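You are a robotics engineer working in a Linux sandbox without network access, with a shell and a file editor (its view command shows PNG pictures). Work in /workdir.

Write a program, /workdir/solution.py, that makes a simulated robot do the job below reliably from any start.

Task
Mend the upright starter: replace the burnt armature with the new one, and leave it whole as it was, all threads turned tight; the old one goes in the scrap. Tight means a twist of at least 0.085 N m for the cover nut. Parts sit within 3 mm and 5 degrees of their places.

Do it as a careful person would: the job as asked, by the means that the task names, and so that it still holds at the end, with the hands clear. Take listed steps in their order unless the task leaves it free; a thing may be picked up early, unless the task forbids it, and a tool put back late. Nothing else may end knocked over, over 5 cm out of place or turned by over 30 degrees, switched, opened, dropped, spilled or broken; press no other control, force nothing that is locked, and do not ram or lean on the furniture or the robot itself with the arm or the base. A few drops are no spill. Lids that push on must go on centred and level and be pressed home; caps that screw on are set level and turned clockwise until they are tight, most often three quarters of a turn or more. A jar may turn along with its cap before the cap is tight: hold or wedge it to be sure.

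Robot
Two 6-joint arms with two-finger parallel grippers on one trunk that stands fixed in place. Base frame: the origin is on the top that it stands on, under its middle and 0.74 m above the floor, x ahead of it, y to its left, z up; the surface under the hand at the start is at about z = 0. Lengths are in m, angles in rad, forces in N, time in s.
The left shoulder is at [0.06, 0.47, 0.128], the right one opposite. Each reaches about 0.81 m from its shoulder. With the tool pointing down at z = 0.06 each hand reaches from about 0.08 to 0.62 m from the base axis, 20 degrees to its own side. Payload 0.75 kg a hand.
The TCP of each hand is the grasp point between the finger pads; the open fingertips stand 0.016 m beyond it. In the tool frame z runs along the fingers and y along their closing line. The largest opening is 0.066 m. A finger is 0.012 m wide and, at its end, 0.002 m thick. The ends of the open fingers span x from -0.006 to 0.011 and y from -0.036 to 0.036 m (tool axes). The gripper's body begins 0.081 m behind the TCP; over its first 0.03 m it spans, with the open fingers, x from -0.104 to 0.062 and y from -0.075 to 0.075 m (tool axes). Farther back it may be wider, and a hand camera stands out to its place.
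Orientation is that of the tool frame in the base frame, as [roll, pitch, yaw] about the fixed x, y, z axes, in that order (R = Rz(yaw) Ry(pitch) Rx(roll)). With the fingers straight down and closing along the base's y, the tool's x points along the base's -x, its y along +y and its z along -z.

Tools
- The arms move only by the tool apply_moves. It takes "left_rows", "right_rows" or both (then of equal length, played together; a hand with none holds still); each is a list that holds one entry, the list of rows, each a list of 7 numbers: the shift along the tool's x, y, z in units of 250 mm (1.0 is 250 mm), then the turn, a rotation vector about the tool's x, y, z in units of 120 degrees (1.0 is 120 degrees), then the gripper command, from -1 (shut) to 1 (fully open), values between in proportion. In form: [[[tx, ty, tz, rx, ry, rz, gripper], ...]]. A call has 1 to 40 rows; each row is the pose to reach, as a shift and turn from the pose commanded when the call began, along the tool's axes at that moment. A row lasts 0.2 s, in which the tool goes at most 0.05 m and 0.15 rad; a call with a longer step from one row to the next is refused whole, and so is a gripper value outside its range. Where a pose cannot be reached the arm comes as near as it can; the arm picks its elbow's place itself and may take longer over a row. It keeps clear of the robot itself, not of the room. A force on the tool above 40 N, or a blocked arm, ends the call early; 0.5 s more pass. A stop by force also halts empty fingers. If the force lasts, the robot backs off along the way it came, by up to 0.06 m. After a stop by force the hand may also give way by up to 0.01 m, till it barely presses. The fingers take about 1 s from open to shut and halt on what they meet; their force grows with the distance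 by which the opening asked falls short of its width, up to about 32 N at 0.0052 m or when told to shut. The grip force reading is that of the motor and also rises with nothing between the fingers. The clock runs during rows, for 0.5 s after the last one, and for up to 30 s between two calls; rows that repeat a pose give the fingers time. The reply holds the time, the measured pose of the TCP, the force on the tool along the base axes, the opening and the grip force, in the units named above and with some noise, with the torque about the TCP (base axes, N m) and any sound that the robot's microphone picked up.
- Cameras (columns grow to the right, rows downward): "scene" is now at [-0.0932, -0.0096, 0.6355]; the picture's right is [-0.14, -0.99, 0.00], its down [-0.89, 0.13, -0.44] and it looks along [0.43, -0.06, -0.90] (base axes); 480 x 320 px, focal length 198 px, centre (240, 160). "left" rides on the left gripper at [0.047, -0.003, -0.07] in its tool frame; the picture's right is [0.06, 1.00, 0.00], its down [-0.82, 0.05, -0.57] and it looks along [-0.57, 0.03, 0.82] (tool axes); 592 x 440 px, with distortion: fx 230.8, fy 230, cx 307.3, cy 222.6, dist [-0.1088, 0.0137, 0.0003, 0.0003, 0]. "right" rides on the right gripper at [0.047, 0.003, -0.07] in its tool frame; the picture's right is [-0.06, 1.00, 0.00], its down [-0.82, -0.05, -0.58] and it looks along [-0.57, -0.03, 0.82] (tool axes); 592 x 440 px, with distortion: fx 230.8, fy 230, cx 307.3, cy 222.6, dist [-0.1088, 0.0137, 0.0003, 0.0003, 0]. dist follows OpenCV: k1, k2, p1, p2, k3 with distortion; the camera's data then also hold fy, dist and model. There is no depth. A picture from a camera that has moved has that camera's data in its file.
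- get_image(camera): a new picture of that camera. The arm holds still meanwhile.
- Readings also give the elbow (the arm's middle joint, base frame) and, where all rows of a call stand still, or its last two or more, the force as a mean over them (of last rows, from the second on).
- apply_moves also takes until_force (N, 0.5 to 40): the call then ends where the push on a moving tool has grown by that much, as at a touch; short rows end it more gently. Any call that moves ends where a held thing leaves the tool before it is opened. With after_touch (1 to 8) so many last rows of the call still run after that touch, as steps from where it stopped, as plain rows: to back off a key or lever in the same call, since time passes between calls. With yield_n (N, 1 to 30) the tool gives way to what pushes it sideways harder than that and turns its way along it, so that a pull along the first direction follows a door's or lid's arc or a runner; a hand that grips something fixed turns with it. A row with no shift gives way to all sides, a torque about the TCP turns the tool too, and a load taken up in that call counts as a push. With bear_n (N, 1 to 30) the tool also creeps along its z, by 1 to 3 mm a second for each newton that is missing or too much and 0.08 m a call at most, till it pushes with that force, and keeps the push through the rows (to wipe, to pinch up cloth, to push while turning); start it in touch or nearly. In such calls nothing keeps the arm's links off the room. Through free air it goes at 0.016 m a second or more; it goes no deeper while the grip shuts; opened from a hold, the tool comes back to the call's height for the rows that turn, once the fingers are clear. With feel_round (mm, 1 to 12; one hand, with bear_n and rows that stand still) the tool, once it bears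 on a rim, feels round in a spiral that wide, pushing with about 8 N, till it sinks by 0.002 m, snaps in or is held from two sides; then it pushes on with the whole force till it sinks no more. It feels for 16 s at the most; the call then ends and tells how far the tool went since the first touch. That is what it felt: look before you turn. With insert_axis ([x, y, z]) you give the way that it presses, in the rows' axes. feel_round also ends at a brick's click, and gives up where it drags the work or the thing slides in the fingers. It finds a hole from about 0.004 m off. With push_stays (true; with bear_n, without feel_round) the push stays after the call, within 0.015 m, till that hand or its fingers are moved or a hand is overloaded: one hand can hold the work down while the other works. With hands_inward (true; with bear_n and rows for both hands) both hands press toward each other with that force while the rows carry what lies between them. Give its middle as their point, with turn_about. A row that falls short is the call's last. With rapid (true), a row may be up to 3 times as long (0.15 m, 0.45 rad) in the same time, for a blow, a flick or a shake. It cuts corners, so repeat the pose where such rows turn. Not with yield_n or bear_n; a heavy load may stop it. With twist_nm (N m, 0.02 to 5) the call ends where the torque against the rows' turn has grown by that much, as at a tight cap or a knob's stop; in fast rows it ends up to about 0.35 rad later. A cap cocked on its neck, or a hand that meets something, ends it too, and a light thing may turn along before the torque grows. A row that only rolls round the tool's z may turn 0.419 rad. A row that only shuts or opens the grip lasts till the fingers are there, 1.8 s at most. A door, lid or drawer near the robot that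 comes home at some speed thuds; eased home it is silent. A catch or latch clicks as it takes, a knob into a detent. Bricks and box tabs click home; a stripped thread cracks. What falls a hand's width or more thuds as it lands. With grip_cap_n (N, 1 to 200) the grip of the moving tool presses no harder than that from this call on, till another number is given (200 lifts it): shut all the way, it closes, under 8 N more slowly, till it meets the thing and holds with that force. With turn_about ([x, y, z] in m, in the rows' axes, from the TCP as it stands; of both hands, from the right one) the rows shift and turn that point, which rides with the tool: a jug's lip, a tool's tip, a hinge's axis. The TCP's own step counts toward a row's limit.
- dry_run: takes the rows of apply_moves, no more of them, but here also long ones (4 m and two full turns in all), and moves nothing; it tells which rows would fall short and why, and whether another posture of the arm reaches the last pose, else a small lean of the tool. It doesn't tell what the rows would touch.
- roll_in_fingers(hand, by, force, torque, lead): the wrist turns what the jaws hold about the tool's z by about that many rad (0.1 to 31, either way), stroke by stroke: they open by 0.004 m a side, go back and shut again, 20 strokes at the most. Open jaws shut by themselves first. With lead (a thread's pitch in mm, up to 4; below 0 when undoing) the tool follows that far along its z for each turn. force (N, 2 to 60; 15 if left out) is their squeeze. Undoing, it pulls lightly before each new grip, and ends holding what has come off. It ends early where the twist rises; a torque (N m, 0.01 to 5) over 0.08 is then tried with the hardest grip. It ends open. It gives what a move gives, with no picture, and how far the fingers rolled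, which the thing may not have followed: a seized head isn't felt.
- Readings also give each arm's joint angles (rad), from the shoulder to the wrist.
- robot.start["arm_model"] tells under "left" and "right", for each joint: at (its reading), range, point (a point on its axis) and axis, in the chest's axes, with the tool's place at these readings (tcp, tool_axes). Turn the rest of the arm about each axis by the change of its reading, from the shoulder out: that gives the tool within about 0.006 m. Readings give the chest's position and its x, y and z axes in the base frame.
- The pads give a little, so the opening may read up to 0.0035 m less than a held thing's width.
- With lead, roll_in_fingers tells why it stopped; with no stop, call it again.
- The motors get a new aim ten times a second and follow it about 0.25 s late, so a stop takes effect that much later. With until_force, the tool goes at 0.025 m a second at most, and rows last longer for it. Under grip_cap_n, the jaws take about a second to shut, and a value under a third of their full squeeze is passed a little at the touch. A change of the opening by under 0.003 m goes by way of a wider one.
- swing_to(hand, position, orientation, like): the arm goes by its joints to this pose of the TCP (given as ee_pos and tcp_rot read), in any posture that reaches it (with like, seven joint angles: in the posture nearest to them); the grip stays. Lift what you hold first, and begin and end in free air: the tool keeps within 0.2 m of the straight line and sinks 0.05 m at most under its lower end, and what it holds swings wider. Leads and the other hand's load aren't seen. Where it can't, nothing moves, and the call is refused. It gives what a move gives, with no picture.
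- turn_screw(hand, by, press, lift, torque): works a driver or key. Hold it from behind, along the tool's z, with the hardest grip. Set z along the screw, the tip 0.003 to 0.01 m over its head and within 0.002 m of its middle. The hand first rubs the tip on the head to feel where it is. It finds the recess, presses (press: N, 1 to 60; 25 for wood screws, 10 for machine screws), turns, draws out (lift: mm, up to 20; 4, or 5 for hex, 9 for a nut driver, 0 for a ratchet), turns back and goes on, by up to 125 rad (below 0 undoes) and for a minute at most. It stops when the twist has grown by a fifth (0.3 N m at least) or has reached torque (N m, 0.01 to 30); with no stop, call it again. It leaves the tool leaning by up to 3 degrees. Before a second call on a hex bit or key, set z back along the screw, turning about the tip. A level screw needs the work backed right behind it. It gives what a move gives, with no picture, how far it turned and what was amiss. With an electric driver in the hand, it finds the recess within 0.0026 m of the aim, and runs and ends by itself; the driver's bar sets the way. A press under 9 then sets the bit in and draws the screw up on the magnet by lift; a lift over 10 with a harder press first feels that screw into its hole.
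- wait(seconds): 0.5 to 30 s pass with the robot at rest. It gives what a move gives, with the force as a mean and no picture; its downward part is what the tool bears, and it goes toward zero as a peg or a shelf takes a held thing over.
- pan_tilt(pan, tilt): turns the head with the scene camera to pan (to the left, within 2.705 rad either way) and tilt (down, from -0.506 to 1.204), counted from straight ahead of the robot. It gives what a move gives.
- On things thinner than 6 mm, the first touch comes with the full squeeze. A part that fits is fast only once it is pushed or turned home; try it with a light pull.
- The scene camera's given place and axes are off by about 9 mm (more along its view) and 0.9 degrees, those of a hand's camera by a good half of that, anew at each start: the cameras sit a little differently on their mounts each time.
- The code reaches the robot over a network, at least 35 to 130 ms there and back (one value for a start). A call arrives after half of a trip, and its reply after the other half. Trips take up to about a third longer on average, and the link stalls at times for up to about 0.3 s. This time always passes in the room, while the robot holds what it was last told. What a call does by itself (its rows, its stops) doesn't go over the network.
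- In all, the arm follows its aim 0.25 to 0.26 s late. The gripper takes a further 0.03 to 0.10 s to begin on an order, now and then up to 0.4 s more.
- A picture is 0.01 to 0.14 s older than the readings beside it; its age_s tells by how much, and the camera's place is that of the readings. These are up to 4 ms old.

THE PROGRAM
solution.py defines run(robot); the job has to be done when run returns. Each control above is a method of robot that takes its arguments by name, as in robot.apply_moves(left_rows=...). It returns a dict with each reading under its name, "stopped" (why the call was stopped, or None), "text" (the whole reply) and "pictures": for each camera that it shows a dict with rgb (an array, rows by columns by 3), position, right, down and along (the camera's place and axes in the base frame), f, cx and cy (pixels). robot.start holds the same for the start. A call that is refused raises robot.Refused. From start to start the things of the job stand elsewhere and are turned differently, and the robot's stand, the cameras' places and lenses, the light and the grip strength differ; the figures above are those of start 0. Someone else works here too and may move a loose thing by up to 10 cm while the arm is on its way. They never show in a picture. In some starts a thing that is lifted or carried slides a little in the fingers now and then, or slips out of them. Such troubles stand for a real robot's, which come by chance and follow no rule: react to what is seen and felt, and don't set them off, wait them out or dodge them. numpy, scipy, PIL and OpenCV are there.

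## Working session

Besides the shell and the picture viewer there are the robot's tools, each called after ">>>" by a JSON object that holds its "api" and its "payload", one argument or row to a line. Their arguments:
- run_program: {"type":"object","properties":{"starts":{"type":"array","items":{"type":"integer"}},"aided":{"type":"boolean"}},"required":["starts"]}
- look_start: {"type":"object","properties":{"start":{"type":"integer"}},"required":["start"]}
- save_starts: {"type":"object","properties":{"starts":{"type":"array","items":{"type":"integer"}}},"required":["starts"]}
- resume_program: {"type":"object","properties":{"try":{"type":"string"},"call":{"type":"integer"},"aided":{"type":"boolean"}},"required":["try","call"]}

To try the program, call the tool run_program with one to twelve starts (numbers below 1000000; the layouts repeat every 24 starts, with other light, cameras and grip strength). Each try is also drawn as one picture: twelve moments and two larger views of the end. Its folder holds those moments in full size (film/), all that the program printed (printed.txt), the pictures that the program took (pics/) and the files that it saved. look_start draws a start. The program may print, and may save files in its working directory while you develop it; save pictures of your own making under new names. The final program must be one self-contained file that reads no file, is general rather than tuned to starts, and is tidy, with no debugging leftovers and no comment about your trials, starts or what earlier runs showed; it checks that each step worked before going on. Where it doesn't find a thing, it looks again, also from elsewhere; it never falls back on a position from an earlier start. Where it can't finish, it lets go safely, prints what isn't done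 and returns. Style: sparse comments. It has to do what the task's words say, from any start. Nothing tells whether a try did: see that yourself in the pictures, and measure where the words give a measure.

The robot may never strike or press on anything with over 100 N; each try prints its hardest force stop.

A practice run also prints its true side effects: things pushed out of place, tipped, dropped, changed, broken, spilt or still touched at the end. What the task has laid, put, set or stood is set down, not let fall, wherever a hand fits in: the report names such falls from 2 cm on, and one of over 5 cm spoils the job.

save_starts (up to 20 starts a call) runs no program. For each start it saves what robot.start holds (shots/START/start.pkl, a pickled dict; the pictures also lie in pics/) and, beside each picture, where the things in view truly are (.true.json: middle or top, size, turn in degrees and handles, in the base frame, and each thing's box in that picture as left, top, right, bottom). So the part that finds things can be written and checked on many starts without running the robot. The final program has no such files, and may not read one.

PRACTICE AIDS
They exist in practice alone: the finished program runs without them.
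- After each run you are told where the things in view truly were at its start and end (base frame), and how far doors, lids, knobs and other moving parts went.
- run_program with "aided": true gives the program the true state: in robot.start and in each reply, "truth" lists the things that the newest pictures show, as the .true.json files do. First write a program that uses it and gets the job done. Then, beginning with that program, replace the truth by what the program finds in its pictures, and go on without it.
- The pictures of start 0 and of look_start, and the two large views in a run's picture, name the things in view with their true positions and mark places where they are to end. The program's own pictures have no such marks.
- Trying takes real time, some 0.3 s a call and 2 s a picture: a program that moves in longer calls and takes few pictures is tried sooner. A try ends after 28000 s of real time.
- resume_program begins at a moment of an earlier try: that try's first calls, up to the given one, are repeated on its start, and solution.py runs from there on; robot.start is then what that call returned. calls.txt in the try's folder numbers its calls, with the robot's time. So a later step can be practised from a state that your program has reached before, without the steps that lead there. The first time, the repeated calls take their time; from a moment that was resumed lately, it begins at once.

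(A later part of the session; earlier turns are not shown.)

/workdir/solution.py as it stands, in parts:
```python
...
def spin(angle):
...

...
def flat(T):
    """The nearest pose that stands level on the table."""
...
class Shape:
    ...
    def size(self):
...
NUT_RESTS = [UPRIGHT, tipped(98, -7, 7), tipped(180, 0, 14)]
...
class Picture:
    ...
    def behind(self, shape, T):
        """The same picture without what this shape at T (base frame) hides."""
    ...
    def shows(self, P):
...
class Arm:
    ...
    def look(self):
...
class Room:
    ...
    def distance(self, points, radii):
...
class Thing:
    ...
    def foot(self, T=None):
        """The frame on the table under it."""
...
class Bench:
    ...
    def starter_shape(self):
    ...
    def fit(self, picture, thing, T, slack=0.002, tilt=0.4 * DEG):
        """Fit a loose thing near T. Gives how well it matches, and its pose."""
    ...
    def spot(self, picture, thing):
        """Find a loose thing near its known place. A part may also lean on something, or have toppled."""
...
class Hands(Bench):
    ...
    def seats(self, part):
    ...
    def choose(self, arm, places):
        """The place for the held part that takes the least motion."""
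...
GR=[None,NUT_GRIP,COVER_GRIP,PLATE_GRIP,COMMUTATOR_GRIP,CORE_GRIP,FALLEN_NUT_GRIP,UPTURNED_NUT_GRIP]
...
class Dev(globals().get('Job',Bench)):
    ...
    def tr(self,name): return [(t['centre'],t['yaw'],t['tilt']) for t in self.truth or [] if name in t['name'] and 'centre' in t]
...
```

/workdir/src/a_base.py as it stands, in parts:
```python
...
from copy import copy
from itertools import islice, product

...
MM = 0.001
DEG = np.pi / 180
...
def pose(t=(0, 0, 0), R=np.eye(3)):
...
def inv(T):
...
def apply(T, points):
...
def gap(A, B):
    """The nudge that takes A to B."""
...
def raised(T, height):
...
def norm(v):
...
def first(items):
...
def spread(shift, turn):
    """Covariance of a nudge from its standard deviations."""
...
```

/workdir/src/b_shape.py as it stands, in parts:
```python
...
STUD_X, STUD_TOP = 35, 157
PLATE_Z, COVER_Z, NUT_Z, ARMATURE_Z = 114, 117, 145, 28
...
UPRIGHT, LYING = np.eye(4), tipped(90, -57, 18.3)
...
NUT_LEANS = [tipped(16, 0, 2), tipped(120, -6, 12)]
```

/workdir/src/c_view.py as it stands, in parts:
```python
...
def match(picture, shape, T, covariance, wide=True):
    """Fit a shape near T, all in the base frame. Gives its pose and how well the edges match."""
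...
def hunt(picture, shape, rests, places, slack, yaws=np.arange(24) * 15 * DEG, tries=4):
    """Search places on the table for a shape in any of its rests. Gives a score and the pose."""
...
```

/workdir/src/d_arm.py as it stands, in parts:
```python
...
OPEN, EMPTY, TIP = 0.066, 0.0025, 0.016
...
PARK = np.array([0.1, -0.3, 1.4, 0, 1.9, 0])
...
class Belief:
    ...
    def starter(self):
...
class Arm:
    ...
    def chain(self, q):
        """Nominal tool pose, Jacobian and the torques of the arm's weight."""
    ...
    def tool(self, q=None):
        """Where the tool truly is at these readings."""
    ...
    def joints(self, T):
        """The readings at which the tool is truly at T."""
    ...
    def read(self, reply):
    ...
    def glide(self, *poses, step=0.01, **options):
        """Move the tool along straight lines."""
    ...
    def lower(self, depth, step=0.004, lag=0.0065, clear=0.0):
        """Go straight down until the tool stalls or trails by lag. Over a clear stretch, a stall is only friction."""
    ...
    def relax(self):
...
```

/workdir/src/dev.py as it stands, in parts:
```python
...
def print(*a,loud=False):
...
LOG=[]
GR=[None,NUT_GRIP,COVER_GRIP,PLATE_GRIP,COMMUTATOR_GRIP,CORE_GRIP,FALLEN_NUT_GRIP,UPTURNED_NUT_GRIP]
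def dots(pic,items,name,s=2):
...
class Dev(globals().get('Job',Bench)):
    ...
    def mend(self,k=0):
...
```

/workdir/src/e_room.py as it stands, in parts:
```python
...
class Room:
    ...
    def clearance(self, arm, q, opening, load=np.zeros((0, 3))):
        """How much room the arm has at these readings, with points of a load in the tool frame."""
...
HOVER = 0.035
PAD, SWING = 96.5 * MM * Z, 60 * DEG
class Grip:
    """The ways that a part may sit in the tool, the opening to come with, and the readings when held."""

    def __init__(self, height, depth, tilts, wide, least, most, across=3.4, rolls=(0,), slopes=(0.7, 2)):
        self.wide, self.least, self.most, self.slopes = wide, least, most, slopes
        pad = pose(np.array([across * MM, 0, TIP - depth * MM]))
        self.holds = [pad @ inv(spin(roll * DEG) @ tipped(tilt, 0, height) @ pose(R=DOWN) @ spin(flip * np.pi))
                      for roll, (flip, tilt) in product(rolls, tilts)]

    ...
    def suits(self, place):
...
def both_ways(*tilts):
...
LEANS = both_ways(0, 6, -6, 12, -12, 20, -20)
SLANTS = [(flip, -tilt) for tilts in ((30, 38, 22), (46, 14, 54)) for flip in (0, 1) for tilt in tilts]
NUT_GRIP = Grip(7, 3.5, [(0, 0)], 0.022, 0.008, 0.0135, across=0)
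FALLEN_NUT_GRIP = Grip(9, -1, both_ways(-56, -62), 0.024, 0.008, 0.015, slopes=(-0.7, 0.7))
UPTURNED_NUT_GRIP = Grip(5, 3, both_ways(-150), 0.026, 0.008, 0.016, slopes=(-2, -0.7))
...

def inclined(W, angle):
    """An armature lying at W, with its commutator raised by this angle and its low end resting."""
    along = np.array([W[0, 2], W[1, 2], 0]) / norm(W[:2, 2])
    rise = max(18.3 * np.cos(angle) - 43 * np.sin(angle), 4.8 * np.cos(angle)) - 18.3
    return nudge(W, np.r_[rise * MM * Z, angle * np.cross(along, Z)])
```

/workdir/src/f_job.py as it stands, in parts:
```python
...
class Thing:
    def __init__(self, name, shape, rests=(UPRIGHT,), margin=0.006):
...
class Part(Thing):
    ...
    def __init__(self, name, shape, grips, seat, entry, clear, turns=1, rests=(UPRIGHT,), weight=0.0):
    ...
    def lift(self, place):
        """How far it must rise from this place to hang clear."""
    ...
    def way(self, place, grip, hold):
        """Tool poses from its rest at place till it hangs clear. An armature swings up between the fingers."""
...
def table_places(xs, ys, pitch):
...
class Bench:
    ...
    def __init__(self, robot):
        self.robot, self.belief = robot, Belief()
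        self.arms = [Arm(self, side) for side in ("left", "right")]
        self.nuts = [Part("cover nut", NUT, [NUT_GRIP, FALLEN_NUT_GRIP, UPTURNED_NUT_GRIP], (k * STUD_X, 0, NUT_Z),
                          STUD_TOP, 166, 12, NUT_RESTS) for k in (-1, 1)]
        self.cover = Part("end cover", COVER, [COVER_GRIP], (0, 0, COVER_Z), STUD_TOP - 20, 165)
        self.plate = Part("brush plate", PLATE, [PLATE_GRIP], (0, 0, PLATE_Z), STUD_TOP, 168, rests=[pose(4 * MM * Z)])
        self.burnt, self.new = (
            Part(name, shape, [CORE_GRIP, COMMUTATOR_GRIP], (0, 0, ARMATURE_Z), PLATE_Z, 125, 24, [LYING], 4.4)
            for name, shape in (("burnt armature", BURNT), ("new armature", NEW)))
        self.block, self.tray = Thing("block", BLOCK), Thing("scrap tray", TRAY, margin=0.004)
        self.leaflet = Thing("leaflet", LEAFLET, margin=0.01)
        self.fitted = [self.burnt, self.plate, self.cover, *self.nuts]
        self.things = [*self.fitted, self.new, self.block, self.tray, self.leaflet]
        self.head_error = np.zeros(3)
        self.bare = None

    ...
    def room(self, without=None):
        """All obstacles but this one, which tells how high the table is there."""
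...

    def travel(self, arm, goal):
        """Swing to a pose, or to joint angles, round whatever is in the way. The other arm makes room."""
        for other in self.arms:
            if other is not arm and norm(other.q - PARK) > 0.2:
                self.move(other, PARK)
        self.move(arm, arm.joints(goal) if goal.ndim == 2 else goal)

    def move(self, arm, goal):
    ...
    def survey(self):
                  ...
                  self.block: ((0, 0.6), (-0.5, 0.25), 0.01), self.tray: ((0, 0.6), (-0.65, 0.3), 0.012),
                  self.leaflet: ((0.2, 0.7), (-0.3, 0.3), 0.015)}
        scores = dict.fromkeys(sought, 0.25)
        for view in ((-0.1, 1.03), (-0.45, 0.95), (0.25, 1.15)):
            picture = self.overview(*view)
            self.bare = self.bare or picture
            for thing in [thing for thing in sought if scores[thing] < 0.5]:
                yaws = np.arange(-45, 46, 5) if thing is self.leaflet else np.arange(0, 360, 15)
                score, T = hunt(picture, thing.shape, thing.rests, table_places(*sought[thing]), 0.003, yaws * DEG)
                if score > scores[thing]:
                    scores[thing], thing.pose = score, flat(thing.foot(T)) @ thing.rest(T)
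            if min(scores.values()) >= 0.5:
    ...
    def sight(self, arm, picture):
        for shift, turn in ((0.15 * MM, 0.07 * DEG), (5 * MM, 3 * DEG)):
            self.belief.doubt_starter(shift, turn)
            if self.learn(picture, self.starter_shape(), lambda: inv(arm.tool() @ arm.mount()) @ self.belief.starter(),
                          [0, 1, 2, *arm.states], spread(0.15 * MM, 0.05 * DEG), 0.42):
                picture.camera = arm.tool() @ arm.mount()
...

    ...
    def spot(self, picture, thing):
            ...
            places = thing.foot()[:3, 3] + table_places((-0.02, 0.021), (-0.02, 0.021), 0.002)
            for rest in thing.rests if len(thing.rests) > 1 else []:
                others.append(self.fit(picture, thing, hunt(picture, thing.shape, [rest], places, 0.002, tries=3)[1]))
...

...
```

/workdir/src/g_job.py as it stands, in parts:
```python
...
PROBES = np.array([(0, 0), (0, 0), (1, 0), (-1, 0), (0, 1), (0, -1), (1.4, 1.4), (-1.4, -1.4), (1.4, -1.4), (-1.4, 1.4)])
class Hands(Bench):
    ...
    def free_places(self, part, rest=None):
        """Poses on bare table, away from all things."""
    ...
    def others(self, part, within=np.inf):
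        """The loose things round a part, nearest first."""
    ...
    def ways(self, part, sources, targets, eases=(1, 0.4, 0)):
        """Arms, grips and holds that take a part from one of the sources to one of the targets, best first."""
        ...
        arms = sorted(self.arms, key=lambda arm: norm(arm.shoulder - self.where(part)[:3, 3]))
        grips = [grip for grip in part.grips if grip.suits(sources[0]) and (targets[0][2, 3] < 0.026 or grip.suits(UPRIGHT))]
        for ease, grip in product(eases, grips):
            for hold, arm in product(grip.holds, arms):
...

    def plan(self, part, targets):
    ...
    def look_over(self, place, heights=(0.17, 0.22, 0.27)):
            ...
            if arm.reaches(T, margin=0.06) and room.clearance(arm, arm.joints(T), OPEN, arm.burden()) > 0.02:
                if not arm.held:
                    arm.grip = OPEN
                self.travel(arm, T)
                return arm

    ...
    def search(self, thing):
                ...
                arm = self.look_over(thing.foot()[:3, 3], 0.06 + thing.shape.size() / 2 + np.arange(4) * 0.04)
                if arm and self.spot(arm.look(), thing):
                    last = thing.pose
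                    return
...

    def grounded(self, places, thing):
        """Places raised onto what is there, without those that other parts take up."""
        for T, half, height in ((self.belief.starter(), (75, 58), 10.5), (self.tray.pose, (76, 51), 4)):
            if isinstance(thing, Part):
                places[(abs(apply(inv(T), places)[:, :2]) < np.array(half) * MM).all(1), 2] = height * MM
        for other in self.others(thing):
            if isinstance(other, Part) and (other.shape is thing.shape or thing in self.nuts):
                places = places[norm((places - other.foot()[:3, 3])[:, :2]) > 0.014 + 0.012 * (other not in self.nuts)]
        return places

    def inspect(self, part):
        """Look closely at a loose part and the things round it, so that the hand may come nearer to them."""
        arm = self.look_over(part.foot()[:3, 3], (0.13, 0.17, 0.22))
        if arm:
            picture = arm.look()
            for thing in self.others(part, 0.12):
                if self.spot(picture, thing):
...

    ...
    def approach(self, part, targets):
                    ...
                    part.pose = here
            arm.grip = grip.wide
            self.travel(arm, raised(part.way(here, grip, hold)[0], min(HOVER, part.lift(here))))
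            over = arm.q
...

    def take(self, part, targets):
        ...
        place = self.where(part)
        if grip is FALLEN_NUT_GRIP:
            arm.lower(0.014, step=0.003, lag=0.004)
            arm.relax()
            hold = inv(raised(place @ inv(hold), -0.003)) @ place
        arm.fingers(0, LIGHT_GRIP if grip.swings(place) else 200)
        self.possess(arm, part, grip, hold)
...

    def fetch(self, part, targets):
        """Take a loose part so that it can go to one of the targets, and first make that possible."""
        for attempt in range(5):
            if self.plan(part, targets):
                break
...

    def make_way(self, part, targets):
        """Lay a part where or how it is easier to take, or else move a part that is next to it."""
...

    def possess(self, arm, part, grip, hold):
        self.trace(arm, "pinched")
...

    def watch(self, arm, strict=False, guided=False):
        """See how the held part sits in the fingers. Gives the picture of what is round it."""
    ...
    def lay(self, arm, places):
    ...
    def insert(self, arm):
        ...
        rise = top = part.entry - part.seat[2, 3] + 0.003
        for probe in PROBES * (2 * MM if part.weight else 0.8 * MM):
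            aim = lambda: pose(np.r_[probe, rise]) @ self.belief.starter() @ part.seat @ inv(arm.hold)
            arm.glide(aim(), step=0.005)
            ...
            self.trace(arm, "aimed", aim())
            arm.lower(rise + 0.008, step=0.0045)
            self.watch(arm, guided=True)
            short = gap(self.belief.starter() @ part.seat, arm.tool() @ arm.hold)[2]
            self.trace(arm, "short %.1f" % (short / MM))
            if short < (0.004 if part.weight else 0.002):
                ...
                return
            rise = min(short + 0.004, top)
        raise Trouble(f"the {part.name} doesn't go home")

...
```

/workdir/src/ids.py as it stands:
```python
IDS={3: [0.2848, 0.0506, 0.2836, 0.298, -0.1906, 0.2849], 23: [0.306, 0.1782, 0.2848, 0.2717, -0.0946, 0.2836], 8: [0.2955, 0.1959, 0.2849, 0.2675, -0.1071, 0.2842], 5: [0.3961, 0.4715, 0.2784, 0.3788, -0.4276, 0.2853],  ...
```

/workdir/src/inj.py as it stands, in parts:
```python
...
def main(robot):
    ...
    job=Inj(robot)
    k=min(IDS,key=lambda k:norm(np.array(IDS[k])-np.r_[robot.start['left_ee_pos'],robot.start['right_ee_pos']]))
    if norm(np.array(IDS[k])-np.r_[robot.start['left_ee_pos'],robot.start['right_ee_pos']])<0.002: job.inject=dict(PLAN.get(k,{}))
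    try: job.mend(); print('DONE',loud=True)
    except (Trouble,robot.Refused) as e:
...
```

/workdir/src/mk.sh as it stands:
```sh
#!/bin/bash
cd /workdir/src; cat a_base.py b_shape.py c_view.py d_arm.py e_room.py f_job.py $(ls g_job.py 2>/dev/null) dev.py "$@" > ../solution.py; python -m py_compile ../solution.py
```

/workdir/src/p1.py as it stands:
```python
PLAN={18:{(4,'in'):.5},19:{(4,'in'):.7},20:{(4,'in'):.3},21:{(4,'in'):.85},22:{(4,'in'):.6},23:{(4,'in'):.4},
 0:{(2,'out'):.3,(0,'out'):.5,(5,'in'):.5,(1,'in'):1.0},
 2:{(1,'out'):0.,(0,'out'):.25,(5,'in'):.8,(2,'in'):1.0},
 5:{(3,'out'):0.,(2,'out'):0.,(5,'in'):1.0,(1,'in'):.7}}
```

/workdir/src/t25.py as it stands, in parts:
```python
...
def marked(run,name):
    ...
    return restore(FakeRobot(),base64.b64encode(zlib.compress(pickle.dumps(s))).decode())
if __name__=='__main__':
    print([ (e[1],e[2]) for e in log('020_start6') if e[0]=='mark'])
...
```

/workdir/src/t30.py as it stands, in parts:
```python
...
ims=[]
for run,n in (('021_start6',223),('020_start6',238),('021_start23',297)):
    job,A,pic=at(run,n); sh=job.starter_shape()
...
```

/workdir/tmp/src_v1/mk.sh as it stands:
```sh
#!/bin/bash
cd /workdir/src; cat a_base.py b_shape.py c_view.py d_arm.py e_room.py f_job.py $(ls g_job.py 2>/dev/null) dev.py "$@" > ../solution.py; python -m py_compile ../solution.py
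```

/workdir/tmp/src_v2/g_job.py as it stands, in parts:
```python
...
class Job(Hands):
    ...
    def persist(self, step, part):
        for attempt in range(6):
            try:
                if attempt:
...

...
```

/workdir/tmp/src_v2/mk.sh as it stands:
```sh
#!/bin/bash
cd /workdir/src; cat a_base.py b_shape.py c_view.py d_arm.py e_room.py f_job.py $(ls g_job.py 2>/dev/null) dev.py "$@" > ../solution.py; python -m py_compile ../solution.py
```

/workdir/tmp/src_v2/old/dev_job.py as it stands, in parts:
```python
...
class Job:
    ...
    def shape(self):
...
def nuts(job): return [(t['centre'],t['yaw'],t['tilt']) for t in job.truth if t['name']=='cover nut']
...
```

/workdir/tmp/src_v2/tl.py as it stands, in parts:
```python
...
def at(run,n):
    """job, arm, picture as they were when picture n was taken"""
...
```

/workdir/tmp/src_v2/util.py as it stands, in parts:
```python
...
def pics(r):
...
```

```bash
cd /workdir/runs; awk '$1>=274 && $1<400' 021_start2/out.txt | cut -c1-130 | grep -v " lower \|held" | head -70; cd ../src; python - <<'E'
from tl import *
from builtins import print
last=None
for n,(f,e) in pics('021_start2').items():
    if 274<=n<=420:
        t=lambda s:[(x['centre'],x['tilt']) for x in e[4] if s in x['name']]
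        r=(t('new arm'),t('burnt'),t('scrap tray'))
        if r!=last: print(n,e[2],*r)
        last=r
E
```

```text
274 INJECT (0, 'out') 0.25 [269.17 -38.58 135.4]
275 TEXT heard: thud
276 TROUBLE injected
282 search burnt armature 0.33 m 3 [44.9 143.13 25.93] [27.35 87.04 -27.32]
284 search burnt armature 0.69 m 5 [-58.93 21.84 19.76] [-73.13 66.93 72.94]
286 spot burnt armature 0.49 m 3 [-1.05 -0.96 -0.22] [-0.68 -0.05 -0.86] 0.71 -0.01
286 spot burnt armature 0.52 m 0 [-1.36 -1.02 2.23] [-2.29 -0.46 -1.07] 0.71 -0.04
288 spot new armature 0.36 m 22 [-17.52 3.21 -0.63] [-0.04 -0.01 13.62] 0.62 -0.00
288 spot new armature 0.32 m 17 [-18.71 2.8 -7.13] [-0.87 -22.63 9.46] 0.66 0.22
288 spot end cover 0.66 m 1 [-0.06 0.47 -0.55] [0.15 0.22 0.39] 0.74 1.00
288 spot end cover 0.67 m 0 [-0.36 1.33 -1.34] [0.79 0.75 0.43] 0.75 1.00
288 spot cover nut 0.80 m 0 [-0.1 0.27 -0.96] [-0.02 -0.08 0.] 0.68 1.00
288 spot burnt armature 0.50 m 1 [-0.09 0.1 0.61] [-0.47 -0.03 -0.08] 0.72 -0.02
288 spot burnt armature 0.52 m 0 [-0.26 0.15 2.21] [-1.68 -0.18 -0.2] 0.72 -0.04
291 spot cover nut 0.66 m 0 [0.02 -1.24 0.79] [-0.01 0.02 -0.] 0.93 1.00
291 spot cover nut 0.64 m 0 [-0.05 -1.1 1.26] [-0.21 -0.19 -0.] 0.93 1.00
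291 spot cover nut 0.66 m 0 [-0.04 0.06 0.17] [-0.03 0.03 -0.] 0.94 1.00
291 spot cover nut 0.16 m 0 [1. -1.56 0.25] [0.02 0.01 -1.15] 0.62 -0.14
291 spot cover nut 0.30 m 0 [-0.08 0.13 0.44] [0.12 0.02 -0.03] 0.86 -1.00
295 round cover nut l z 19.6 err [-0.3 -0.6 0.3] [-0. 0.1 0.] F [0.5, -3.3, -0.7] Tz -0.14 op 0.0224
296 pinched l z 19.7 F [0.6, 0.3, -0.1] Tz 0.0 op 0.0102
297 lifted l z 33.4 err [0.1 -0.8 -1.4] [-0. -0.1 -0.1] F [3.2, -8.6, -0.1] Tz 0.02 op 0.0102
309 spot cover nut 0.74 m 0 [0.81 -0.48 -0.69] [-0.03 -0.02 -0.] 0.92 1.00
309 TROUBLE no hand can move the burnt armature
314 spot new armature 0.42 m 29 [-17.05 3.74 -3.3] [-0.18 0.02 15.6] 0.69 -0.00
314 spot new armature 0.61 m 30 [-17. 3.69 -3.06] [-7.7 -13.27 18.52] 0.60 0.01
314 spot end cover 0.65 m 0 [0.24 0.04 0.2] [-0.03 0.1 0.04] 0.74 1.00
314 spot end cover 0.66 m 0 [0.07 -0.95 1.3] [-0.59 0.66 0.42] 0.74 1.00
314 spot cover nut 0.82 m 0 [0.32 1.74 -0.16] [-0.01 -0.02 0.] 0.68 1.00
314 spot burnt armature 0.56 m 1 [0.07 0.3 0.3] [-0.28 -0.02 -0.2] 0.72 -0.03
314 spot burnt armature 0.56 m 0 [0.01 0.24 0.98] [-0.74 0.02 -0.22] 0.72 -0.04
317 spot burnt armature 0.53 m 4 [0.44 0.48 -2.5] [0.68 0.05 0.47] 0.79 -0.02
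317 spot burnt armature 0.56 m 0 [0.31 0.49 -3.22] [1.23 0.05 0.39] 0.79 -0.01
323 round burnt armature r z 22.9 err [0.6 -0.1 -0.9] [-0.3 -0.2 0.1] F [0.3, -0.8, -2.7] Tz -0.01 op 0.0449
324 pinched r z 23.2 F [-0.1, -0.2, -0.7] Tz 0.06 op 0.0356
325 lifted r z 53.2 err [-0.1 1.2 0.5] [0.3 0. -0.2] F [-0.6, 1.8, -4.4] Tz -0.09 op 0.0356
340 spot burnt armature 0.52 m 0 [-0.99 -0.06 -0.46] [0.13 -0. 0.16] 0.83 -0.00
340 spot burnt armature 0.52 m 0 [-1.01 -0.05 -0.34] [0.22 -0.35 0.18] 0.83 -0.00
343 spot burnt armature 0.51 m 0 [-0.33 -0.41 0.08] [-0.19 -0. -0.03] 0.78 0.00
343 spot burnt armature 0.52 m 0 [-0.26 -0.41 0.01] [-0.25 -0.15 -0.07] 0.78 0.00
345 round burnt armature r z 28.2 err [-0.1 0.3 -0.] [-0.1 0. 0.1] F [4.3, 3.2, -0.4] Tz -0.04 op 0.0446
346 pinched r z 28.3 F [3.7, 2.1, -1.3] Tz 0.06 op 0.0356
347 lifted r z 53.5 err [1.5 -0.1 0.3] [0. -0.3 0.1] F [8.1, 3.6, -5.0] Tz -0.01 op 0.0356
350 spot scrap tray 0.96 m 3 [7.73 -10.62 -0.94] [-0.01 -0.02 -0.92] 0.95 1.00
352 spot scrap tray 0.98 m 0 [0.12 -0.14 -0.] [0.04 0.01 -0.14] 0.96 1.00
361 spot burnt armature 0.54 m 0 [-0.05 -0.12 -0.35] [0.01 0. 0.06] 0.93 -0.00
361 spot burnt armature 0.54 m 0 [-0.07 -0.14 -0.38] [0.01 -0.02 0.07] 0.93 0.00
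361 MARK install 5 t 764.0
364 spot end cover 0.66 m 0 [0.61 0.63 -0.43] [0.07 -0.05 -0.03] 0.81 1.00
364 spot end cover 0.66 m 0 [0.67 1.06 -0.67] [0.26 -0.1 -0.17] 0.81 1.00
364 spot scrap tray 0.99 m 0 [-0.41 0.9 -0.01] [-0. -0. 0.19] 1.00 1.00
364 spot new armature 0.59 m 2 [0. 3.46 -2.34] [0.17 -0.08 0.19] 0.42 0.01
364 spot new armature 0.59 m 1 [0.02 4.54 -4.15] [0.05 -1.89 -0.05] 0.44 0.02
366 spot new armature 0.67 m 3 [-0.88 -2.66 2.82] [-0.4 0.17 -0.27] 0.35 0.01
366 spot new armature 0.67 m 0 [-0.88 -2.7 3.14] [-0.52 0.41 -0.27] 0.35 0.00
368 spot new armature 0.63 m 0 [0.01 -0. 0.07] [-0.06 0.02 0.11] 0.41 0.01
368 spot new armature 0.62 m 0 [0.02 -0.01 0.11] [-0.09 -0. 0.12] 0.41 0.00
371 round new armature r z 25.9 err [0.3 -0.3 0.2] [-0.1 -0. 0.1] F [-1.2, -4.2, -2.1] Tz 0.16 op 0.0449
372 pinched r z 26.0 F [0.2, -2.8, -0.4] Tz -0.06 op 0.0356
373 lifted r z 49.6 err [0.3 2. -0.8] [0.4 -0. 0.1] F [2.0, 5.2, -4.2] Tz 0.12 op 0.0356
386 spot new armature 0.64 m 0 [-0. 0.34 -0.66] [0. -0.08 0.08] 0.43 -0.00
386 spot new armature 0.65 m 0 [0.02 0.36 -0.54] [-0.11 -0.15 0.09] 0.43 -0.00
389 spot new armature 0.61 m 0 [1.82 0.35 0.53] [-0. 0.15 0.23] 0.68 0.00
389 spot new armature 0.62 m 0 [1.7 0.37 0.55] [-0.06 0.26 0.24] 0.68 0.00
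392 round new armature r z 30.8 err [0.3 0.5 0.7] [-0.1 0.1 0.1] F [2.0, 1.0, -1.7] Tz 0.0 op 0.0287
393 pinched r z 30.9 F [0.4, 0.7, -0.6] Tz -0.09 op 0.0218
396 lifted r z 18.6 err [-0.6 0.5 1.] [0.1 -0.4 -0.1] F [-1.9, 0.6, -3.7] Tz -0.01 op 0.0208
398 INJECT (5, 'in') 0.8 [395.6 -128.48 162.06]
399 TEXT heard: thud
282 right [([0.111, -0.046, 0.018], 90)] [([0.165, -0.019, 0.018], 90)] [([0.139, -0.241, 0.018], 0)]
326 right [([0.109, -0.045, 0.018], 90)] [([0.164, -0.017, 0.055], 89)] [([0.139, -0.241, 0.018], 0)]
329 right [([0.109, -0.045, 0.018], 90)] [([0.482, -0.299, 0.058], 90)] [([0.139, -0.241, 0.018], 0)]
340 right [([0.109, -0.045, 0.018], 90)] [([0.481, -0.296, 0.018], 90)] [([0.139, -0.241, 0.018], 0)]
348 right [([0.109, -0.045, 0.018], 90)] [([0.483, -0.296, 0.054], 90)] [([0.139, -0.241, 0.018], 0)]
350 right [([0.109, -0.045, 0.018], 90)] [([0.132, -0.228, 0.09], 91)] [([0.139, -0.241, 0.018], 0)]
352 right [([0.109, -0.045, 0.018], 90)] [([0.139, -0.24, 0.088], 90)] [([0.139, -0.241, 0.018], 0)]
361 right [([0.109, -0.045, 0.018], 90)] [([0.138, -0.24, 0.022], 90)] [([0.139, -0.241, 0.018], 0)]
364 right [([0.109, -0.045, 0.018], 90)] [] [([0.139, -0.241, 0.018], 0)]
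374 right [([0.11, -0.043, 0.053], 90)] [] [([0.139, -0.241, 0.018], 0)]
376 right [([0.462, -0.279, 0.057], 90)] [([0.138, -0.24, 0.022], 90)] [([0.139, -0.241, 0.018], 0)]
386 right [([0.463, -0.278, 0.018], 90)] [([0.138, -0.24, 0.022], 90)] [([0.139, -0.241, 0.018], 0)]
389 right [([0.463, -0.278, 0.018], 90)] [] [([0.139, -0.241, 0.018], 0)]
397 right [([0.49, -0.277, 0.066], 27)] [] [([0.139, -0.241, 0.018], 0)]
405 right [([-1.325, -0.487, -0.722], 90)] [] [([0.139, -0.241, 0.018], 0)]
410 left [([-1.325, -0.487, -0.722], 90)] [([0.138, -0.24, 0.022], 90)] [([0.139, -0.241, 0.018], 0)]
```

```bash
cd /workdir/src; python - <<'E'
from tl import *
from builtins import print
for run,a in (('021_start18',669),('021_start19',509),('021_start23',438),('021_start20',451),('021_start21',692),('021_start22',428)):
  last=None; print(run)
  for n,(f,e) in pics(run).items():
    if a<=n:
        r=[(x['centre'],x['tilt']) for x in e[4] if 'nut' in x['name'] and abs(x['centre'][2]-.152)>.002]
        if r and r!=last: print('  ',n,e[2],*r); last=r
E
awk '$1>=509 && $1<600' ../runs/021_start19/out.txt | cut -c1-130 | grep -v " lower \|spot\|learn" | head -40
```

```text
021_start18
   677 left ([0.241, 0.057, 0.007], 0)
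   686 left ([0.241, 0.06, 0.041], 0)
   688 left ([0.4, 0.095, 0.173], 2)
   690 left ([0.399, 0.094, 0.166], 1)
   704 left ([0.4, 0.095, 0.157], 0)
   708 left ([0.399, 0.095, 0.157], 0)
021_start19
   516 left ([0.031, 0.202, 0.007], 180)
   532 left ([0.03, 0.204, 0.042], 178)
   535 left ([0.035, 0.197, 0.045], 121)
   546 left ([0.039, 0.194, 0.006], 95)
   563 left ([0.04, 0.196, 0.041], 94)
   566 left ([0.036, 0.22, 0.043], 14)
   575 left ([0.035, 0.214, 0.007], 0)
   587 left ([0.036, 0.213, 0.041], 0)
   589 left ([0.146, 0.072, 0.173], 3)
   591 left ([0.143, 0.072, 0.168], 3)
   598 left ([0.142, 0.072, 0.157], 0)
021_start23
   445 left ([0.311, 0.243, 0.007], 0)
   457 left ([0.31, 0.243, 0.042], 1)
   459 left ([0.279, 0.148, 0.175], 1)
   461 left ([0.279, 0.15, 0.167], 1)
   475 left ([0.28, 0.148, 0.157], 0)
021_start20
   458 left ([0.094, 0.078, 0.006], 97)
021_start21
   700 left ([0.331, 0.096, 0.019], 0)
021_start22
   436 left ([0.182, 0.1, 0.018], 91)
509 INJECT (4, 'in') 0.7 [141.05 120. 227.43]
510 TEXT heard: thud, thud
511 TROUBLE injected
518 search cover nut 0.70 m 3 [-108.09 78.8 6.43] [18.89 96.81 -16.33]
529 round cover nut l z 17.6 err [-0.3 -0. 0.5] [-0. 0.1 -0.2] F [-1.1, -1.0, -1.8] Tz 0.11 op 0.026
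530 pinched l z 17.4 F [0.8, -1.9, 0.2] Tz -0.09 op 0.0122
531 lifted l z 47.6 err [-0.5 0.9 0.] [-0.2 -0.1 -0.1] F [-2.2, 0.0, -0.2] Tz 0.08 op 0.0122
532 held cover nut 0.87 m 0 [0.05 0.04 -0.58] [0. 0.26 0.01]
535 held cover nut 0.91 m 0 [0.11 -0.03 -0.15] [-0.01 0.36 -0.02]
546 TROUBLE no hand can move the cover nut
556 round cover nut l z 22.6 err [-0.1 -0.4 0.8] [0. 0.1 0.2] F [0.5, 2.1, 0.6] Tz 0.03 op 0.0241
561 pinched l z 18.6 F [0.3, 2.3, 1.0] Tz 0.0 op 0.0116
562 lifted l z 41.6 err [0.5 0.8 -0.7] [0.2 -0.2 0.1] F [0.9, 3.0, -3.0] Tz -0.02 op 0.0116
563 held cover nut 0.43 m 1 [-0.74 -0.07 1.02] [0.04 2.79 0.13]
563 held cover nut 0.45 m 1 [-1.39 0.27 4.] [-0.16 6.45 -0.45]
566 held cover nut 0.87 m 1 [-0.27 0.13 1.55] [0.02 2.41 0.22]
584 round cover nut l z 19.0 err [0.2 0.5 0.4] [0.1 -0.1 0.1] F [-0.2, 4.3, -0.4] Tz 0.1 op 0.0219
585 pinched l z 19.2 F [-1.5, 5.0, -0.1] Tz 0.1 op 0.0101
586 lifted l z 33.7 err [0.6 0.3 -0.4] [-0.2 -0.1 0.] F [-0.5, -1.1, -0.4] Tz 0.12 op 0.0101
587 held cover nut 0.47 m 2 [-2.72 0.12 0.23] [0.02 -2.95 -0.09]
587 held cover nut 0.49 m 0 [-2.93 0.14 0.41] [-0.02 -3.51 -0.09]
589 held cover nut 0.44 m 0 [-0.51 0.08 0.51] [0.08 -0.57 -0.11]
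589 held cover nut 0.44 m 0 [-0.65 0.09 0.79] [0.07 -0.38 -0.11]
591 held cover nut 0.61 m 0 [-0.03 -0.08 0.19] [0.03 0.16 0.11]
592 aimed l z 159.6 err [0. 0. -0.4] [0.1 0.1 -0.] F [-1.2, 1.3, -0.3] Tz -0.01 op 0.0101
598 held cover nut 0.83 m 1 [-0.23 -0.06 0.26] [-0.08 -2.28 0.07]
598 short -1.8 l z 148.2 F [-0.9, -1.0, 12.5] Tz -0.1 op 0.0101
```

```bash
cd /workdir/src; cp -r /workdir/src /workdir/tmp/src_v3; python - <<'E'
def sub(f,old,new):
    s=open(f).read(); assert s.count(old)==1,(f,old,s.count(old)); open(f,'w').write(s.replace(old,new))
# grips
sub('e_room.py','''    def __init__(self, height, depth, tilts, wide, least, most, across=3.4, rolls=(0,), slopes=(0.7, 2)):
        self.wide, self.least, self.most, self.slopes = wide, least, most, slopes
''','''    def __init__(self, height, depth, tilts, wide, least, most, across=3.4, rolls=(0,), slopes=(0.7, 2), fits=False):
        self.wide, self.least, self.most, self.slopes, self.fits = wide, least, most, slopes, fits
''')
s=open('e_room.py').read()
a=s.index('NUT_GRIP = Grip(7'); b=s.index('def inclined')
s=s[:a]+'''NUT_GRIP = Grip(7, 3.5, [(0, 0)], 0.022, 0.008, 0.0135, across=0, fits=True)
LOOSE_NUT_GRIPS = [
    Grip(9.5, 3, both_ways(25, 40, 55), 0.02, 0.008, 0.0135),
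    Grip(9, -1, both_ways(-56, -62, -80, -98, -120, -140), 0.022, 0.008, 0.015, slopes=(-0.7, 0.7)),
    Grip(7, -1, [(0.5, -98), (1.5, -98)], 0.023, 0.012, 0.016, rolls=(0, 25, -25, 45, -45), slopes=(-0.7, 0.7)),
    Grip(5, 3, both_ways(-150, -170, -130), 0.024, 0.008, 0.016, slopes=(-2, -0.7))]
COVER_GRIP = Grip(8, 4, LEANS, OPEN, 0.047, 0.054, fits=True)
PLATE_GRIP = Grip(8.6, 3, LEANS, 0.056, 0.039, 0.044, fits=True)
COMMUTATOR_GRIP = Grip(PAD[2] / MM, 4.5, SLANTS, 0.0285, 0.0185, 0.024, slopes=(-0.3, 2), fits=True)
CORE_GRIP = Grip(60, 6, both_ways(-90, -75, -105, -60, -120), 0.045, 0.033, 0.039, rolls=(0, 16, -16), slopes=(-0.5, 0.5))


'''+s[b:]
open('e_room.py','w').write(s)
sub('f_job.py','''[NUT_GRIP, FALLEN_NUT_GRIP, UPTURNED_NUT_GRIP], (k * STUD_X, 0, NUT_Z),
                          STUD_TOP''','''[NUT_GRIP, *LOOSE_NUT_GRIPS], (k * STUD_X, 0, NUT_Z),
                          STUD_TOP''')
sub('f_job.py','24, [LYING], 4.4)','24, [LYING, UPRIGHT], 4.4)')
sub('f_job.py','for rest in thing.rests if len(thing.rests) > 1 else []:','for rest in thing.rests if thing in self.nuts else []:')
sub('f_job.py','''                score, T = hunt(picture, thing.shape, thing.rests, table_places(*sought[thing]), 0.003, yaws * DEG)''',
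'''                score, T = hunt(picture, thing.shape, thing.rests[:1], table_places(*sought[thing]), 0.003, yaws * DEG)''')
sub('f_job.py','''    def travel(self, arm, goal):
        """Swing to a pose, or to joint angles, round whatever is in the way. The other arm makes room."""
        for other in self.arms:
            if other is not arm and norm(other.q - PARK) > 0.2:
                self.move(other, PARK)
        self.move(arm, arm.joints(goal) if goal.ndim == 2 else goal)
''','''    def travel(self, arm, goal, opening=OPEN):
        """Swing to a pose round whatever is in the way, with empty fingers this wide. The other arm makes room."""
        for other in self.arms:
            if other is not arm and norm(other.q - PARK) > 0.2:
                self.move(other, PARK)
        if not arm.held:
            if opening > arm.opening + 0.002 and self.room().clearance(arm, arm.q, opening) < 0.005:
                arm.glide(raised(arm.tool(), 0.025))
            arm.grip = opening
        self.move(arm, arm.joints(goal))
''')
sub('f_job.py','''        for shift, turn in ((0.15 * MM, 0.07 * DEG), (5 * MM, 3 * DEG)):''','''        for shift, turn, least in ((0.15 * MM, 0.07 * DEG, 0.42), (5 * MM, 3 * DEG, 0.33)):''')
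sub('f_job.py','spread(0.15 * MM, 0.05 * DEG), 0.42):','spread(0.15 * MM, 0.05 * DEG), least):')
sub('g_job.py','''                if not arm.held:
                    arm.grip = OPEN
                self.travel(arm, T)''','''                self.travel(arm, T)''')
sub('g_job.py','''            arm.grip = grip.wide
            self.travel(arm, raised(part.way(here, grip, hold)[0], min(HOVER, part.lift(here))))''','''            self.travel(arm, raised(part.way(here, grip, hold)[0], min(HOVER, part.lift(here))), grip.wide)''')
sub('g_job.py','''        grips = [grip for grip in part.grips if grip.suits(sources[0]) and (targets[0][2, 3] < 0.026 or grip.suits(UPRIGHT))]
''','''        loose = part not in self.fitted and targets[0][2, 3] < 0.026
        grips = [grip for grip in part.grips if grip.suits(sources[0]) and (loose or grip.fits)]
''')
sub('g_job.py','''        if grip is FALLEN_NUT_GRIP:
            arm.lower(0.014, step=0.003, lag=0.004)
            arm.relax()
            hold = inv(raised(place @ inv(hold), -0.003)) @ place
''','''        if part in self.nuts and abs(place[2, 2]) < 0.7:
            arm.lower(0.014, step=0.003, lag=0.004)
            arm.relax()
            hold = inv(arm.tool()) @ place
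''')
s=open('g_job.py').read()
a=s.index('    def make_way('); b=s.index('    def possess(')
s=s[:a]+'''    def relays(self, part, targets):
        """Sets of places from which a part comes nearer to its targets, best first."""
        for rest, lean in zip(part.rests, NUT_LEANS if part in self.nuts else part.rests[:1]):
            free = self.free_places(part, rest)
            for places in ([way[-1] for way in islice(self.ways(part, free, targets, eases=(0.5,)), 60)], free):
                targets = [T @ inv(rest) @ lean for T in places]
                yield from (places, targets)

    def make_way(self, part, targets):
        """Lay a part where or how it is easier to take, or else move a part that is next to it."""
        moves = [(other, self.free_places(other)) for other in self.others(part, 0.08) if isinstance(other, Part)]
        for part, places in chain(product([part], self.relays(part, targets)), moves):
            if self.plan(part, places):
                return self.lay(self.take(part, places), places)

'''+s[b:]
open('g_job.py','w').write(s)
sub('a_base.py','from itertools import islice, product','from itertools import chain, islice, product')
sub('g_job.py','''        for attempt in range(5):
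            if self.plan(part, targets):''','''        for attempt in range(6):
            if self.plan(part, targets):''')
# insertion
sub('g_job.py','''        for probe in PROBES * (2 * MM if part.weight else 0.8 * MM):
            aim = lambda: pose(np.r_[probe, rise])''','''        drift, reach = np.zeros(2), 2 * MM if part.weight else 0.8 * MM
        for probe in PROBES * reach:
            aim = lambda: pose(np.r_[probe - drift, rise])''')
sub('g_job.py','''            arm.lower(rise + 0.008, step=0.0045)
            self.watch(arm, guided=True)
            short = gap(self.belief.starter() @ part.seat, arm.tool() @ arm.hold)[2]
''','''            arm.lower(rise + 0.008, step=0.0045, clear=rise - 0.037 if part.weight else 0)
            self.watch(arm, guided=True)
            *aside, short = gap(self.belief.starter() @ part.seat, arm.tool() @ arm.hold)[:3]
''')
sub('g_job.py','''            rise = min(short + 0.004, top)
''','''            rise, drift = min(short + 0.004, top), (0.6 * (aside - probe + drift)).clip(-reach, reach)
''')
sub('dev.py','FALLEN_NUT_GRIP,UPTURNED_NUT_GRIP]','LOOSE_NUT_GRIPS[1],LOOSE_NUT_GRIPS[3],LOOSE_NUT_GRIPS[0],LOOSE_NUT_GRIPS[2]]')
E
grep -n "travel(" *.py | grep -v "^e[0-9]\|^t[0-9]"; grep -n "chain" d_arm.py | head -3
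```

```text
f_job.py:92:    def travel(self, arm, goal, opening=OPEN):
f_job.py:156:                    self.travel(arm, T)
g_job.py:95:                self.travel(arm, T)
g_job.py:170:            self.travel(arm, raised(part.way(here, grip, hold)[0], min(HOVER, part.lift(here))), grip.wide)
g_job.py:251:            self.travel(arm, raised(arm.held.way(place, arm.style, hold)[-1], above))
60:        self.command = self.chain(self.q)[0]
67:    def chain(self, q):
95:        return nudge(pose(e[SHOULDER]) @ self.chain(q + self.unread(q))[0], e[LOCAL])
```

```bash
cd /workdir/src; python - <<'E'
def sub(f,old,new):
    s=open(f).read(); assert s.count(old)==1,(f,old,s.count(old)); open(f,'w').write(s.replace(old,new))
sub('g_job.py','''        moves = [(other, self.free_places(other)) for other in self.others(part, 0.08) if isinstance(other, Part)]
        for part, places in chain(product([part], self.relays(part, targets)), moves):
            if self.plan(part, places):
                return self.lay(self.take(part, places), places)
''','''        for thing in [part, *self.others(part, 0.08)]:
            for places in self.relays(part, targets) if thing is part else [self.free_places(thing)] * isinstance(thing, Part):
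                if self.plan(thing, places):
                    return self.lay(self.take(thing, places), places)
''')
sub('a_base.py','from itertools import chain, islice, product','from itertools import islice, product')
sub('g_job.py','''                if arm and self.spot(arm.look(), thing):
                    last = thing.pose''','''                if arm and self.spot(arm.look(), thing) and self.apart(thing, thing.foot()[:3, 3]):
                    last = thing.pose''')
s=open('g_job.py').read()
a=s.index('    def grounded('); b=s.index('    def inspect(')
s=s[:a]+'''    def grounded(self, places, thing):
        """Places raised onto what is there, without those that other parts take up."""
        for T, half, height in ((self.belief.starter(), (75, 58), 10.5), (self.tray.pose, (76, 51), 4)):
            if isinstance(thing, Part):
                places[(abs(apply(inv(T), places)[:, :2]) < np.array(half) * MM).all(1), 2] = height * MM
        return places[self.apart(thing, places)]

    def apart(self, thing, places):
        """Which of these places aren't those of a part that could be taken for this one."""
        free = np.ones(places.shape[:-1], bool)
        for other in self.others(thing) if isinstance(thing, Part) else []:
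            if isinstance(other, Part) and (thing in self.nuts or other not in self.nuts):
                free &= norm((places - other.foot()[:3, 3])[..., :2]) > (0.014 if other in self.nuts else 0.026)
        return free

'''+s[b:]
open('g_job.py','w').write(s)
E
./mk.sh ids.py p1.py inj.py; cat > t31.py <<'E'
from tl import *
import solution,time; solution.LOUD=False
from builtins import print
run='021_start0'
for n in [n for n in pics(run) if 201<n<262]:
    job,A,pic=at(run,n)
    if A is None or not job.tr('burnt'): continue
    th=job.burnt; c=np.array(job.tr('burnt')[0][0])*[1,1,0]
    if not pic.shows(apply(inv(pic.camera),c[None]+[0,0,.05]))[0]: continue
    ax=A.tool(); place=apply(ax,[0.02-0.3*ax[2,3],0,ax[2,3]])*[1,1,0]
    if abs(place-c).max()>.15: continue
    places=place+table_places((-0.15,0.15),(-0.15,0.15),th.shape.size()/25+0.003); t0=time.time()
    score,T=hunt(pic.behind(job.starter_shape(),job.belief.starter()),th.shape,th.rests,job.grounded(places,th),0.003,tries=6)
    th.pose=T; print(n,'%.2f'%score,T[:3,3]*1e3,T[2,2],c*1e3,job.fit(pic,th,T)[0],'%.1f'%(time.time()-t0))
E
python t31.py
```

```text
206 0.58 [200.18   7.94  -0.68] 0.9999985280576053 [201.   4.   0.] 0.633663313269612 1.3
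213 0.59 [198.88   5.5   -0.46] 0.999964114524426 [201.   4.   0.] 0.601713056383014 1.1
216 0.48 [201.59   9.09   1.  ] 0.9999908392760899 [201.   4.   0.] 0.6547701967842134 1.0
218 0.49 [199.63   5.79   2.82] 0.9999931968312871 [201.   4.   0.] 0.4859224462930779 1.3
220 0.53 [201.01   7.12   1.14] 0.9999582406701066 [201.   4.   0.] 0.5936780286805319 1.3
223 0.58 [201.06   7.33  -1.12] 0.9999917566441918 [201.   4.   0.] 0.5914762333936687 1.1
226 0.49 [200.2    7.44   1.03] 0.9999655279180334 [201.   4.   0.] 0.6755443843567976 1.2
```

```bash
cd /workdir/src; cat > t32.py <<'E'
from t25 import marked
from tl import *
import solution,time; solution.LOUD=False
from builtins import print
from multiprocessing import Pool
def one(a):
    run,seed=a
    job=marked(run,'run_down 4'); nut=job.nuts[1]; rng=np.random.default_rng(seed); S=job.belief.starter()
    for t in (job.block,job.tray,job.leaflet): t.margin=0.003
    rest=NUT_RESTS[seed%3]; onplate=seed%2
    room=job.room(nut)
    while 1:
        if onplate: p=apply(S,[rng.uniform(-.068,.068),rng.uniform(-.05,.05),.0105])
        else: p=S[:3,3]+[rng.uniform(-.2,.2),rng.uniform(-.25,.2),0]
        if norm((p-S[:3,3])[:2])>.03 and room.distance(p[None]+[0,0,.01],np.array([.005]))>0: break
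    nut.pose=pose(p)@spin(rng.uniform(0,7))@rest; out=[]
    def take(part,places):
        arm,grip,hold,here=job.plan(part,places); arm.held,arm.style,arm.hold=part,grip,hold; arm.q=arm.joints(part.way(here,grip,hold)[-1]); part.pose=None; out.append(GR.index(grip)); return arm
    def lay(arm,places):
        part=arm.held; T=job.choose(arm,places); part.pose=flat(part.foot(T))@part.rest(T); arm.held=None
        if part is nut and -.6<T[2,2]<-.4: part.pose=flat(T@inv(NUT_LEANS[1]))@NUT_RESTS[1]
    job.take,job.lay=take,lay; t0=time.time(); ok=False
    for i in range(5):
        if job.plan(nut,job.seats(nut)): ok=True; break
        n=len(out); job.make_way(nut,job.seats(nut))
        if len(out)==n: break
    return run[4:],seed%3,onplate,ok,out,(apply(inv(S),p)*1e3).round() if onplate else p.round(3),time.time()-t0
if __name__=='__main__':
    R=Pool(os.cpu_count()).map(one,[(r,s+100*i) for i,r in enumerate(('021_start18','021_start20','021_start21','021_start22','021_start16','021_start6')) for s in range(24)])
    for pl in (0,1):
        for rest in range(3):
            r=[x for x in R if x[1]==rest and x[2]==pl]; print('plate',pl,'rest',rest,sum(x[3] for x in r),'/',len(r),'moves',np.bincount([len(x[4]) for x in r if x[3]]),'tmax %.0f'%max(x[-1] for x in r))
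            for x in r:
                if not x[3]: print('     ',x[0],x[4],x[5])
E
nproc; OMP_NUM_THREADS=1 timeout 570 python t32.py
```

```text
2multiprocessing.pool.RemoteTraceback: 
"""
Traceback (most recent call last):
  File "/workdir/src/t32.py", line 25, in one
    n=len(out); job.make_way(nut,job.seats(nut))
                ~~~~~~~~~~~~^^^^^^^^^^^^^^^^^^^^
  File "/workdir/solution.py", line 1467, in make_way
    for places in self.relays(part, targets) if thing is part else [self.free_places(thing)] * isinstance(thing, Part):
                                                                    ~~~~~~~~~~~~~~~~^^^^^^^
  File "/workdir/solution.py", line 1265, in free_places
    need = min(0.05 if part in self.nuts else 0.075 if part.weight else 0.065, np.sort(free)[-40])
                                                       ^^^^^^^^^^^
AttributeError: 'Thing' object has no attribute 'weight'
"""

The above exception was the direct cause of the following exception:

Traceback (most recent call last):
  File "/workdir/src/t32.py", line 29, in <module>
    R=Pool(os.cpu_count()).map(one,[(r,s+100*i) for i,r in enumerate(('021_start18','021_start20','021_start21','021_start22','021_start16','021_start6')) for s in range(24)])
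AttributeError: 'Thing' object has no attribute 'weight'
```

```bash
cd /workdir/src; python - <<'E'
def sub(f,old,new):
    s=open(f).read(); assert s.count(old)==1,(f,old,s.count(old)); open(f,'w').write(s.replace(old,new))
sub('g_job.py','''        for thing in [part, *self.others(part, 0.08)]:
            for places in self.relays(part, targets) if thing is part else [self.free_places(thing)] * isinstance(thing, Part):
''','''        for thing in [part, *(other for other in self.others(part, 0.08) if isinstance(other, Part))]:
            for places in self.relays(part, targets) if thing is part else [self.free_places(thing)]:
''')
E
./mk.sh ids.py p1.py inj.py; OMP_NUM_THREADS=1 timeout 570 python t32.py
```

```text
(no output)
```

```bash
cd /workdir/src; cat > t33.py <<'E'
from t32 import *
import cProfile,pstats
for s in (1,4,5):
    t0=time.time(); print(one(('021_start18',s)),flush=True)
E
OMP_NUM_THREADS=1 timeout 200 python t33.py
```

```text
('start18', 1, 1, True, [9, 6], array([-48.,  45.,  10.]), 15.385868310928345)
('start18', 1, 0, True, [9, 6], array([ 0.42, -0.01,  0.  ]), 7.52013897895813)
('start18', 2, 1, True, [7, 6], array([41., 31., 10.]), 16.75382161140442)
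```

```bash
cd /workdir/src; sed -i "s/for s in range(24)\]/for s in range(12)]/" t32.py; (OMP_NUM_THREADS=1 python t32.py > /workdir/tmp/t32.txt 2>&1 &) ; cat > mkfinal.py <<'E'
import re,sys,py_compile
src=''.join(open('/workdir/src/'+f).read().rstrip('\n')+'\n\n\n' for f in ('a_base.py','b_shape.py','c_view.py','d_arm.py','e_room.py','f_job.py','g_job.py'))
hook=re.compile(r'^\s*(self\.(report|trace|complain)\(|self\.job\.(trace|note)\(|self\.twist = )')
out='\n'.join(l for l in src.split('\n') if not hook.match(l))
out=re.sub(r'\n{4,}','\n\n\n',out).rstrip('\n')+'\n'
fn=sys.argv[1] if sys.argv[1:] else '/workdir/solution.py'
open(fn,'w').write(out); py_compile.compile(fn,doraise=True); print(out.count('\n'),'lines; longest',max(map(len,out.split('\n'))))
E
python mkfinal.py /workdir/tmp/final.py; python -m pyflakes /workdir/tmp/final.py 2>&1 | head; python - <<'E'
import re
s=open('/workdir/tmp/final.py').read()
for n in sorted(set(re.findall(r'def (\w+)',s))|set(re.findall(r'\b([A-Z][A-Z_]+)\b',s))|set(re.findall(r'self\.(\w+)',s))):
    if len(re.findall(r'\b'+n+r'\b',s))<2: print('unused',n)
E
```

```text
1761 lines; longest 125
python3.13: No module named pyflakes
unused BORDER_REPLICATE
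unused INTER_CUBIC
unused INTER_LINEAR
```

```bash
sleep 420; cat /workdir/tmp/t32.txt
```

```text
plate 0 rest 0 12 / 12 moves [8 4] tmax 1
plate 0 rest 1 12 / 12 moves [0 6 6] tmax 20
plate 0 rest 2 10 / 12 moves [ 0  0 10] tmax 20
      start21 [] [0.51 0.24 0.  ]
      start16 [] [0.12 0.01 0.  ]
plate 1 rest 0 10 / 12 moves [ 0 10] tmax 10
      start21 [] [-30.  -1.  10.]
      start22 [] [-39.  -8.  10.]
plate 1 rest 1 7 / 12 moves [0 2 5] tmax 13
      start18 [] [ 37. -27.  10.]
      start20 [] [-25. -28.  10.]
      start20 [] [ 34. -17.  10.]
      start21 [] [-39.  14.  10.]
      start22 [] [21. 40. 10.]
plate 1 rest 2 9 / 12 moves [0 0 9] tmax 22
      start21 [] [ 38. -16.  10.]
      start21 [] [-29.   8.  10.]
      start22 [] [29. 19. 10.]
```

```bash
cd /workdir/src; python - <<'E'
s=open('inj.py').read()
a=s.index('    k=min(IDS'); b=s.index('    try: job.mend()')
s=s[:a]+'''    rng=np.random.default_rng(int(abs(np.sum(robot.start['left_ee_pos'])+7*np.sum(robot.start['right_ee_pos']))*1e4))
    job.inject=plan_drops(rng)
'''+s[b:]
open('inj.py','w').write(s)
E
cat > p2.py <<'E'
def plan_drops(rng):
    keys=[(2,'out'),(1,'out'),(0,'out'),(5,'in'),(1,'in'),(2,'in')]
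    return {keys[rng.integers(6)]:round(rng.uniform(.15,.7),2),(4,'in'):round(rng.uniform(.4,.9),2)}
E
./mk.sh p2.py inj.py
```

```text
(no output)
```

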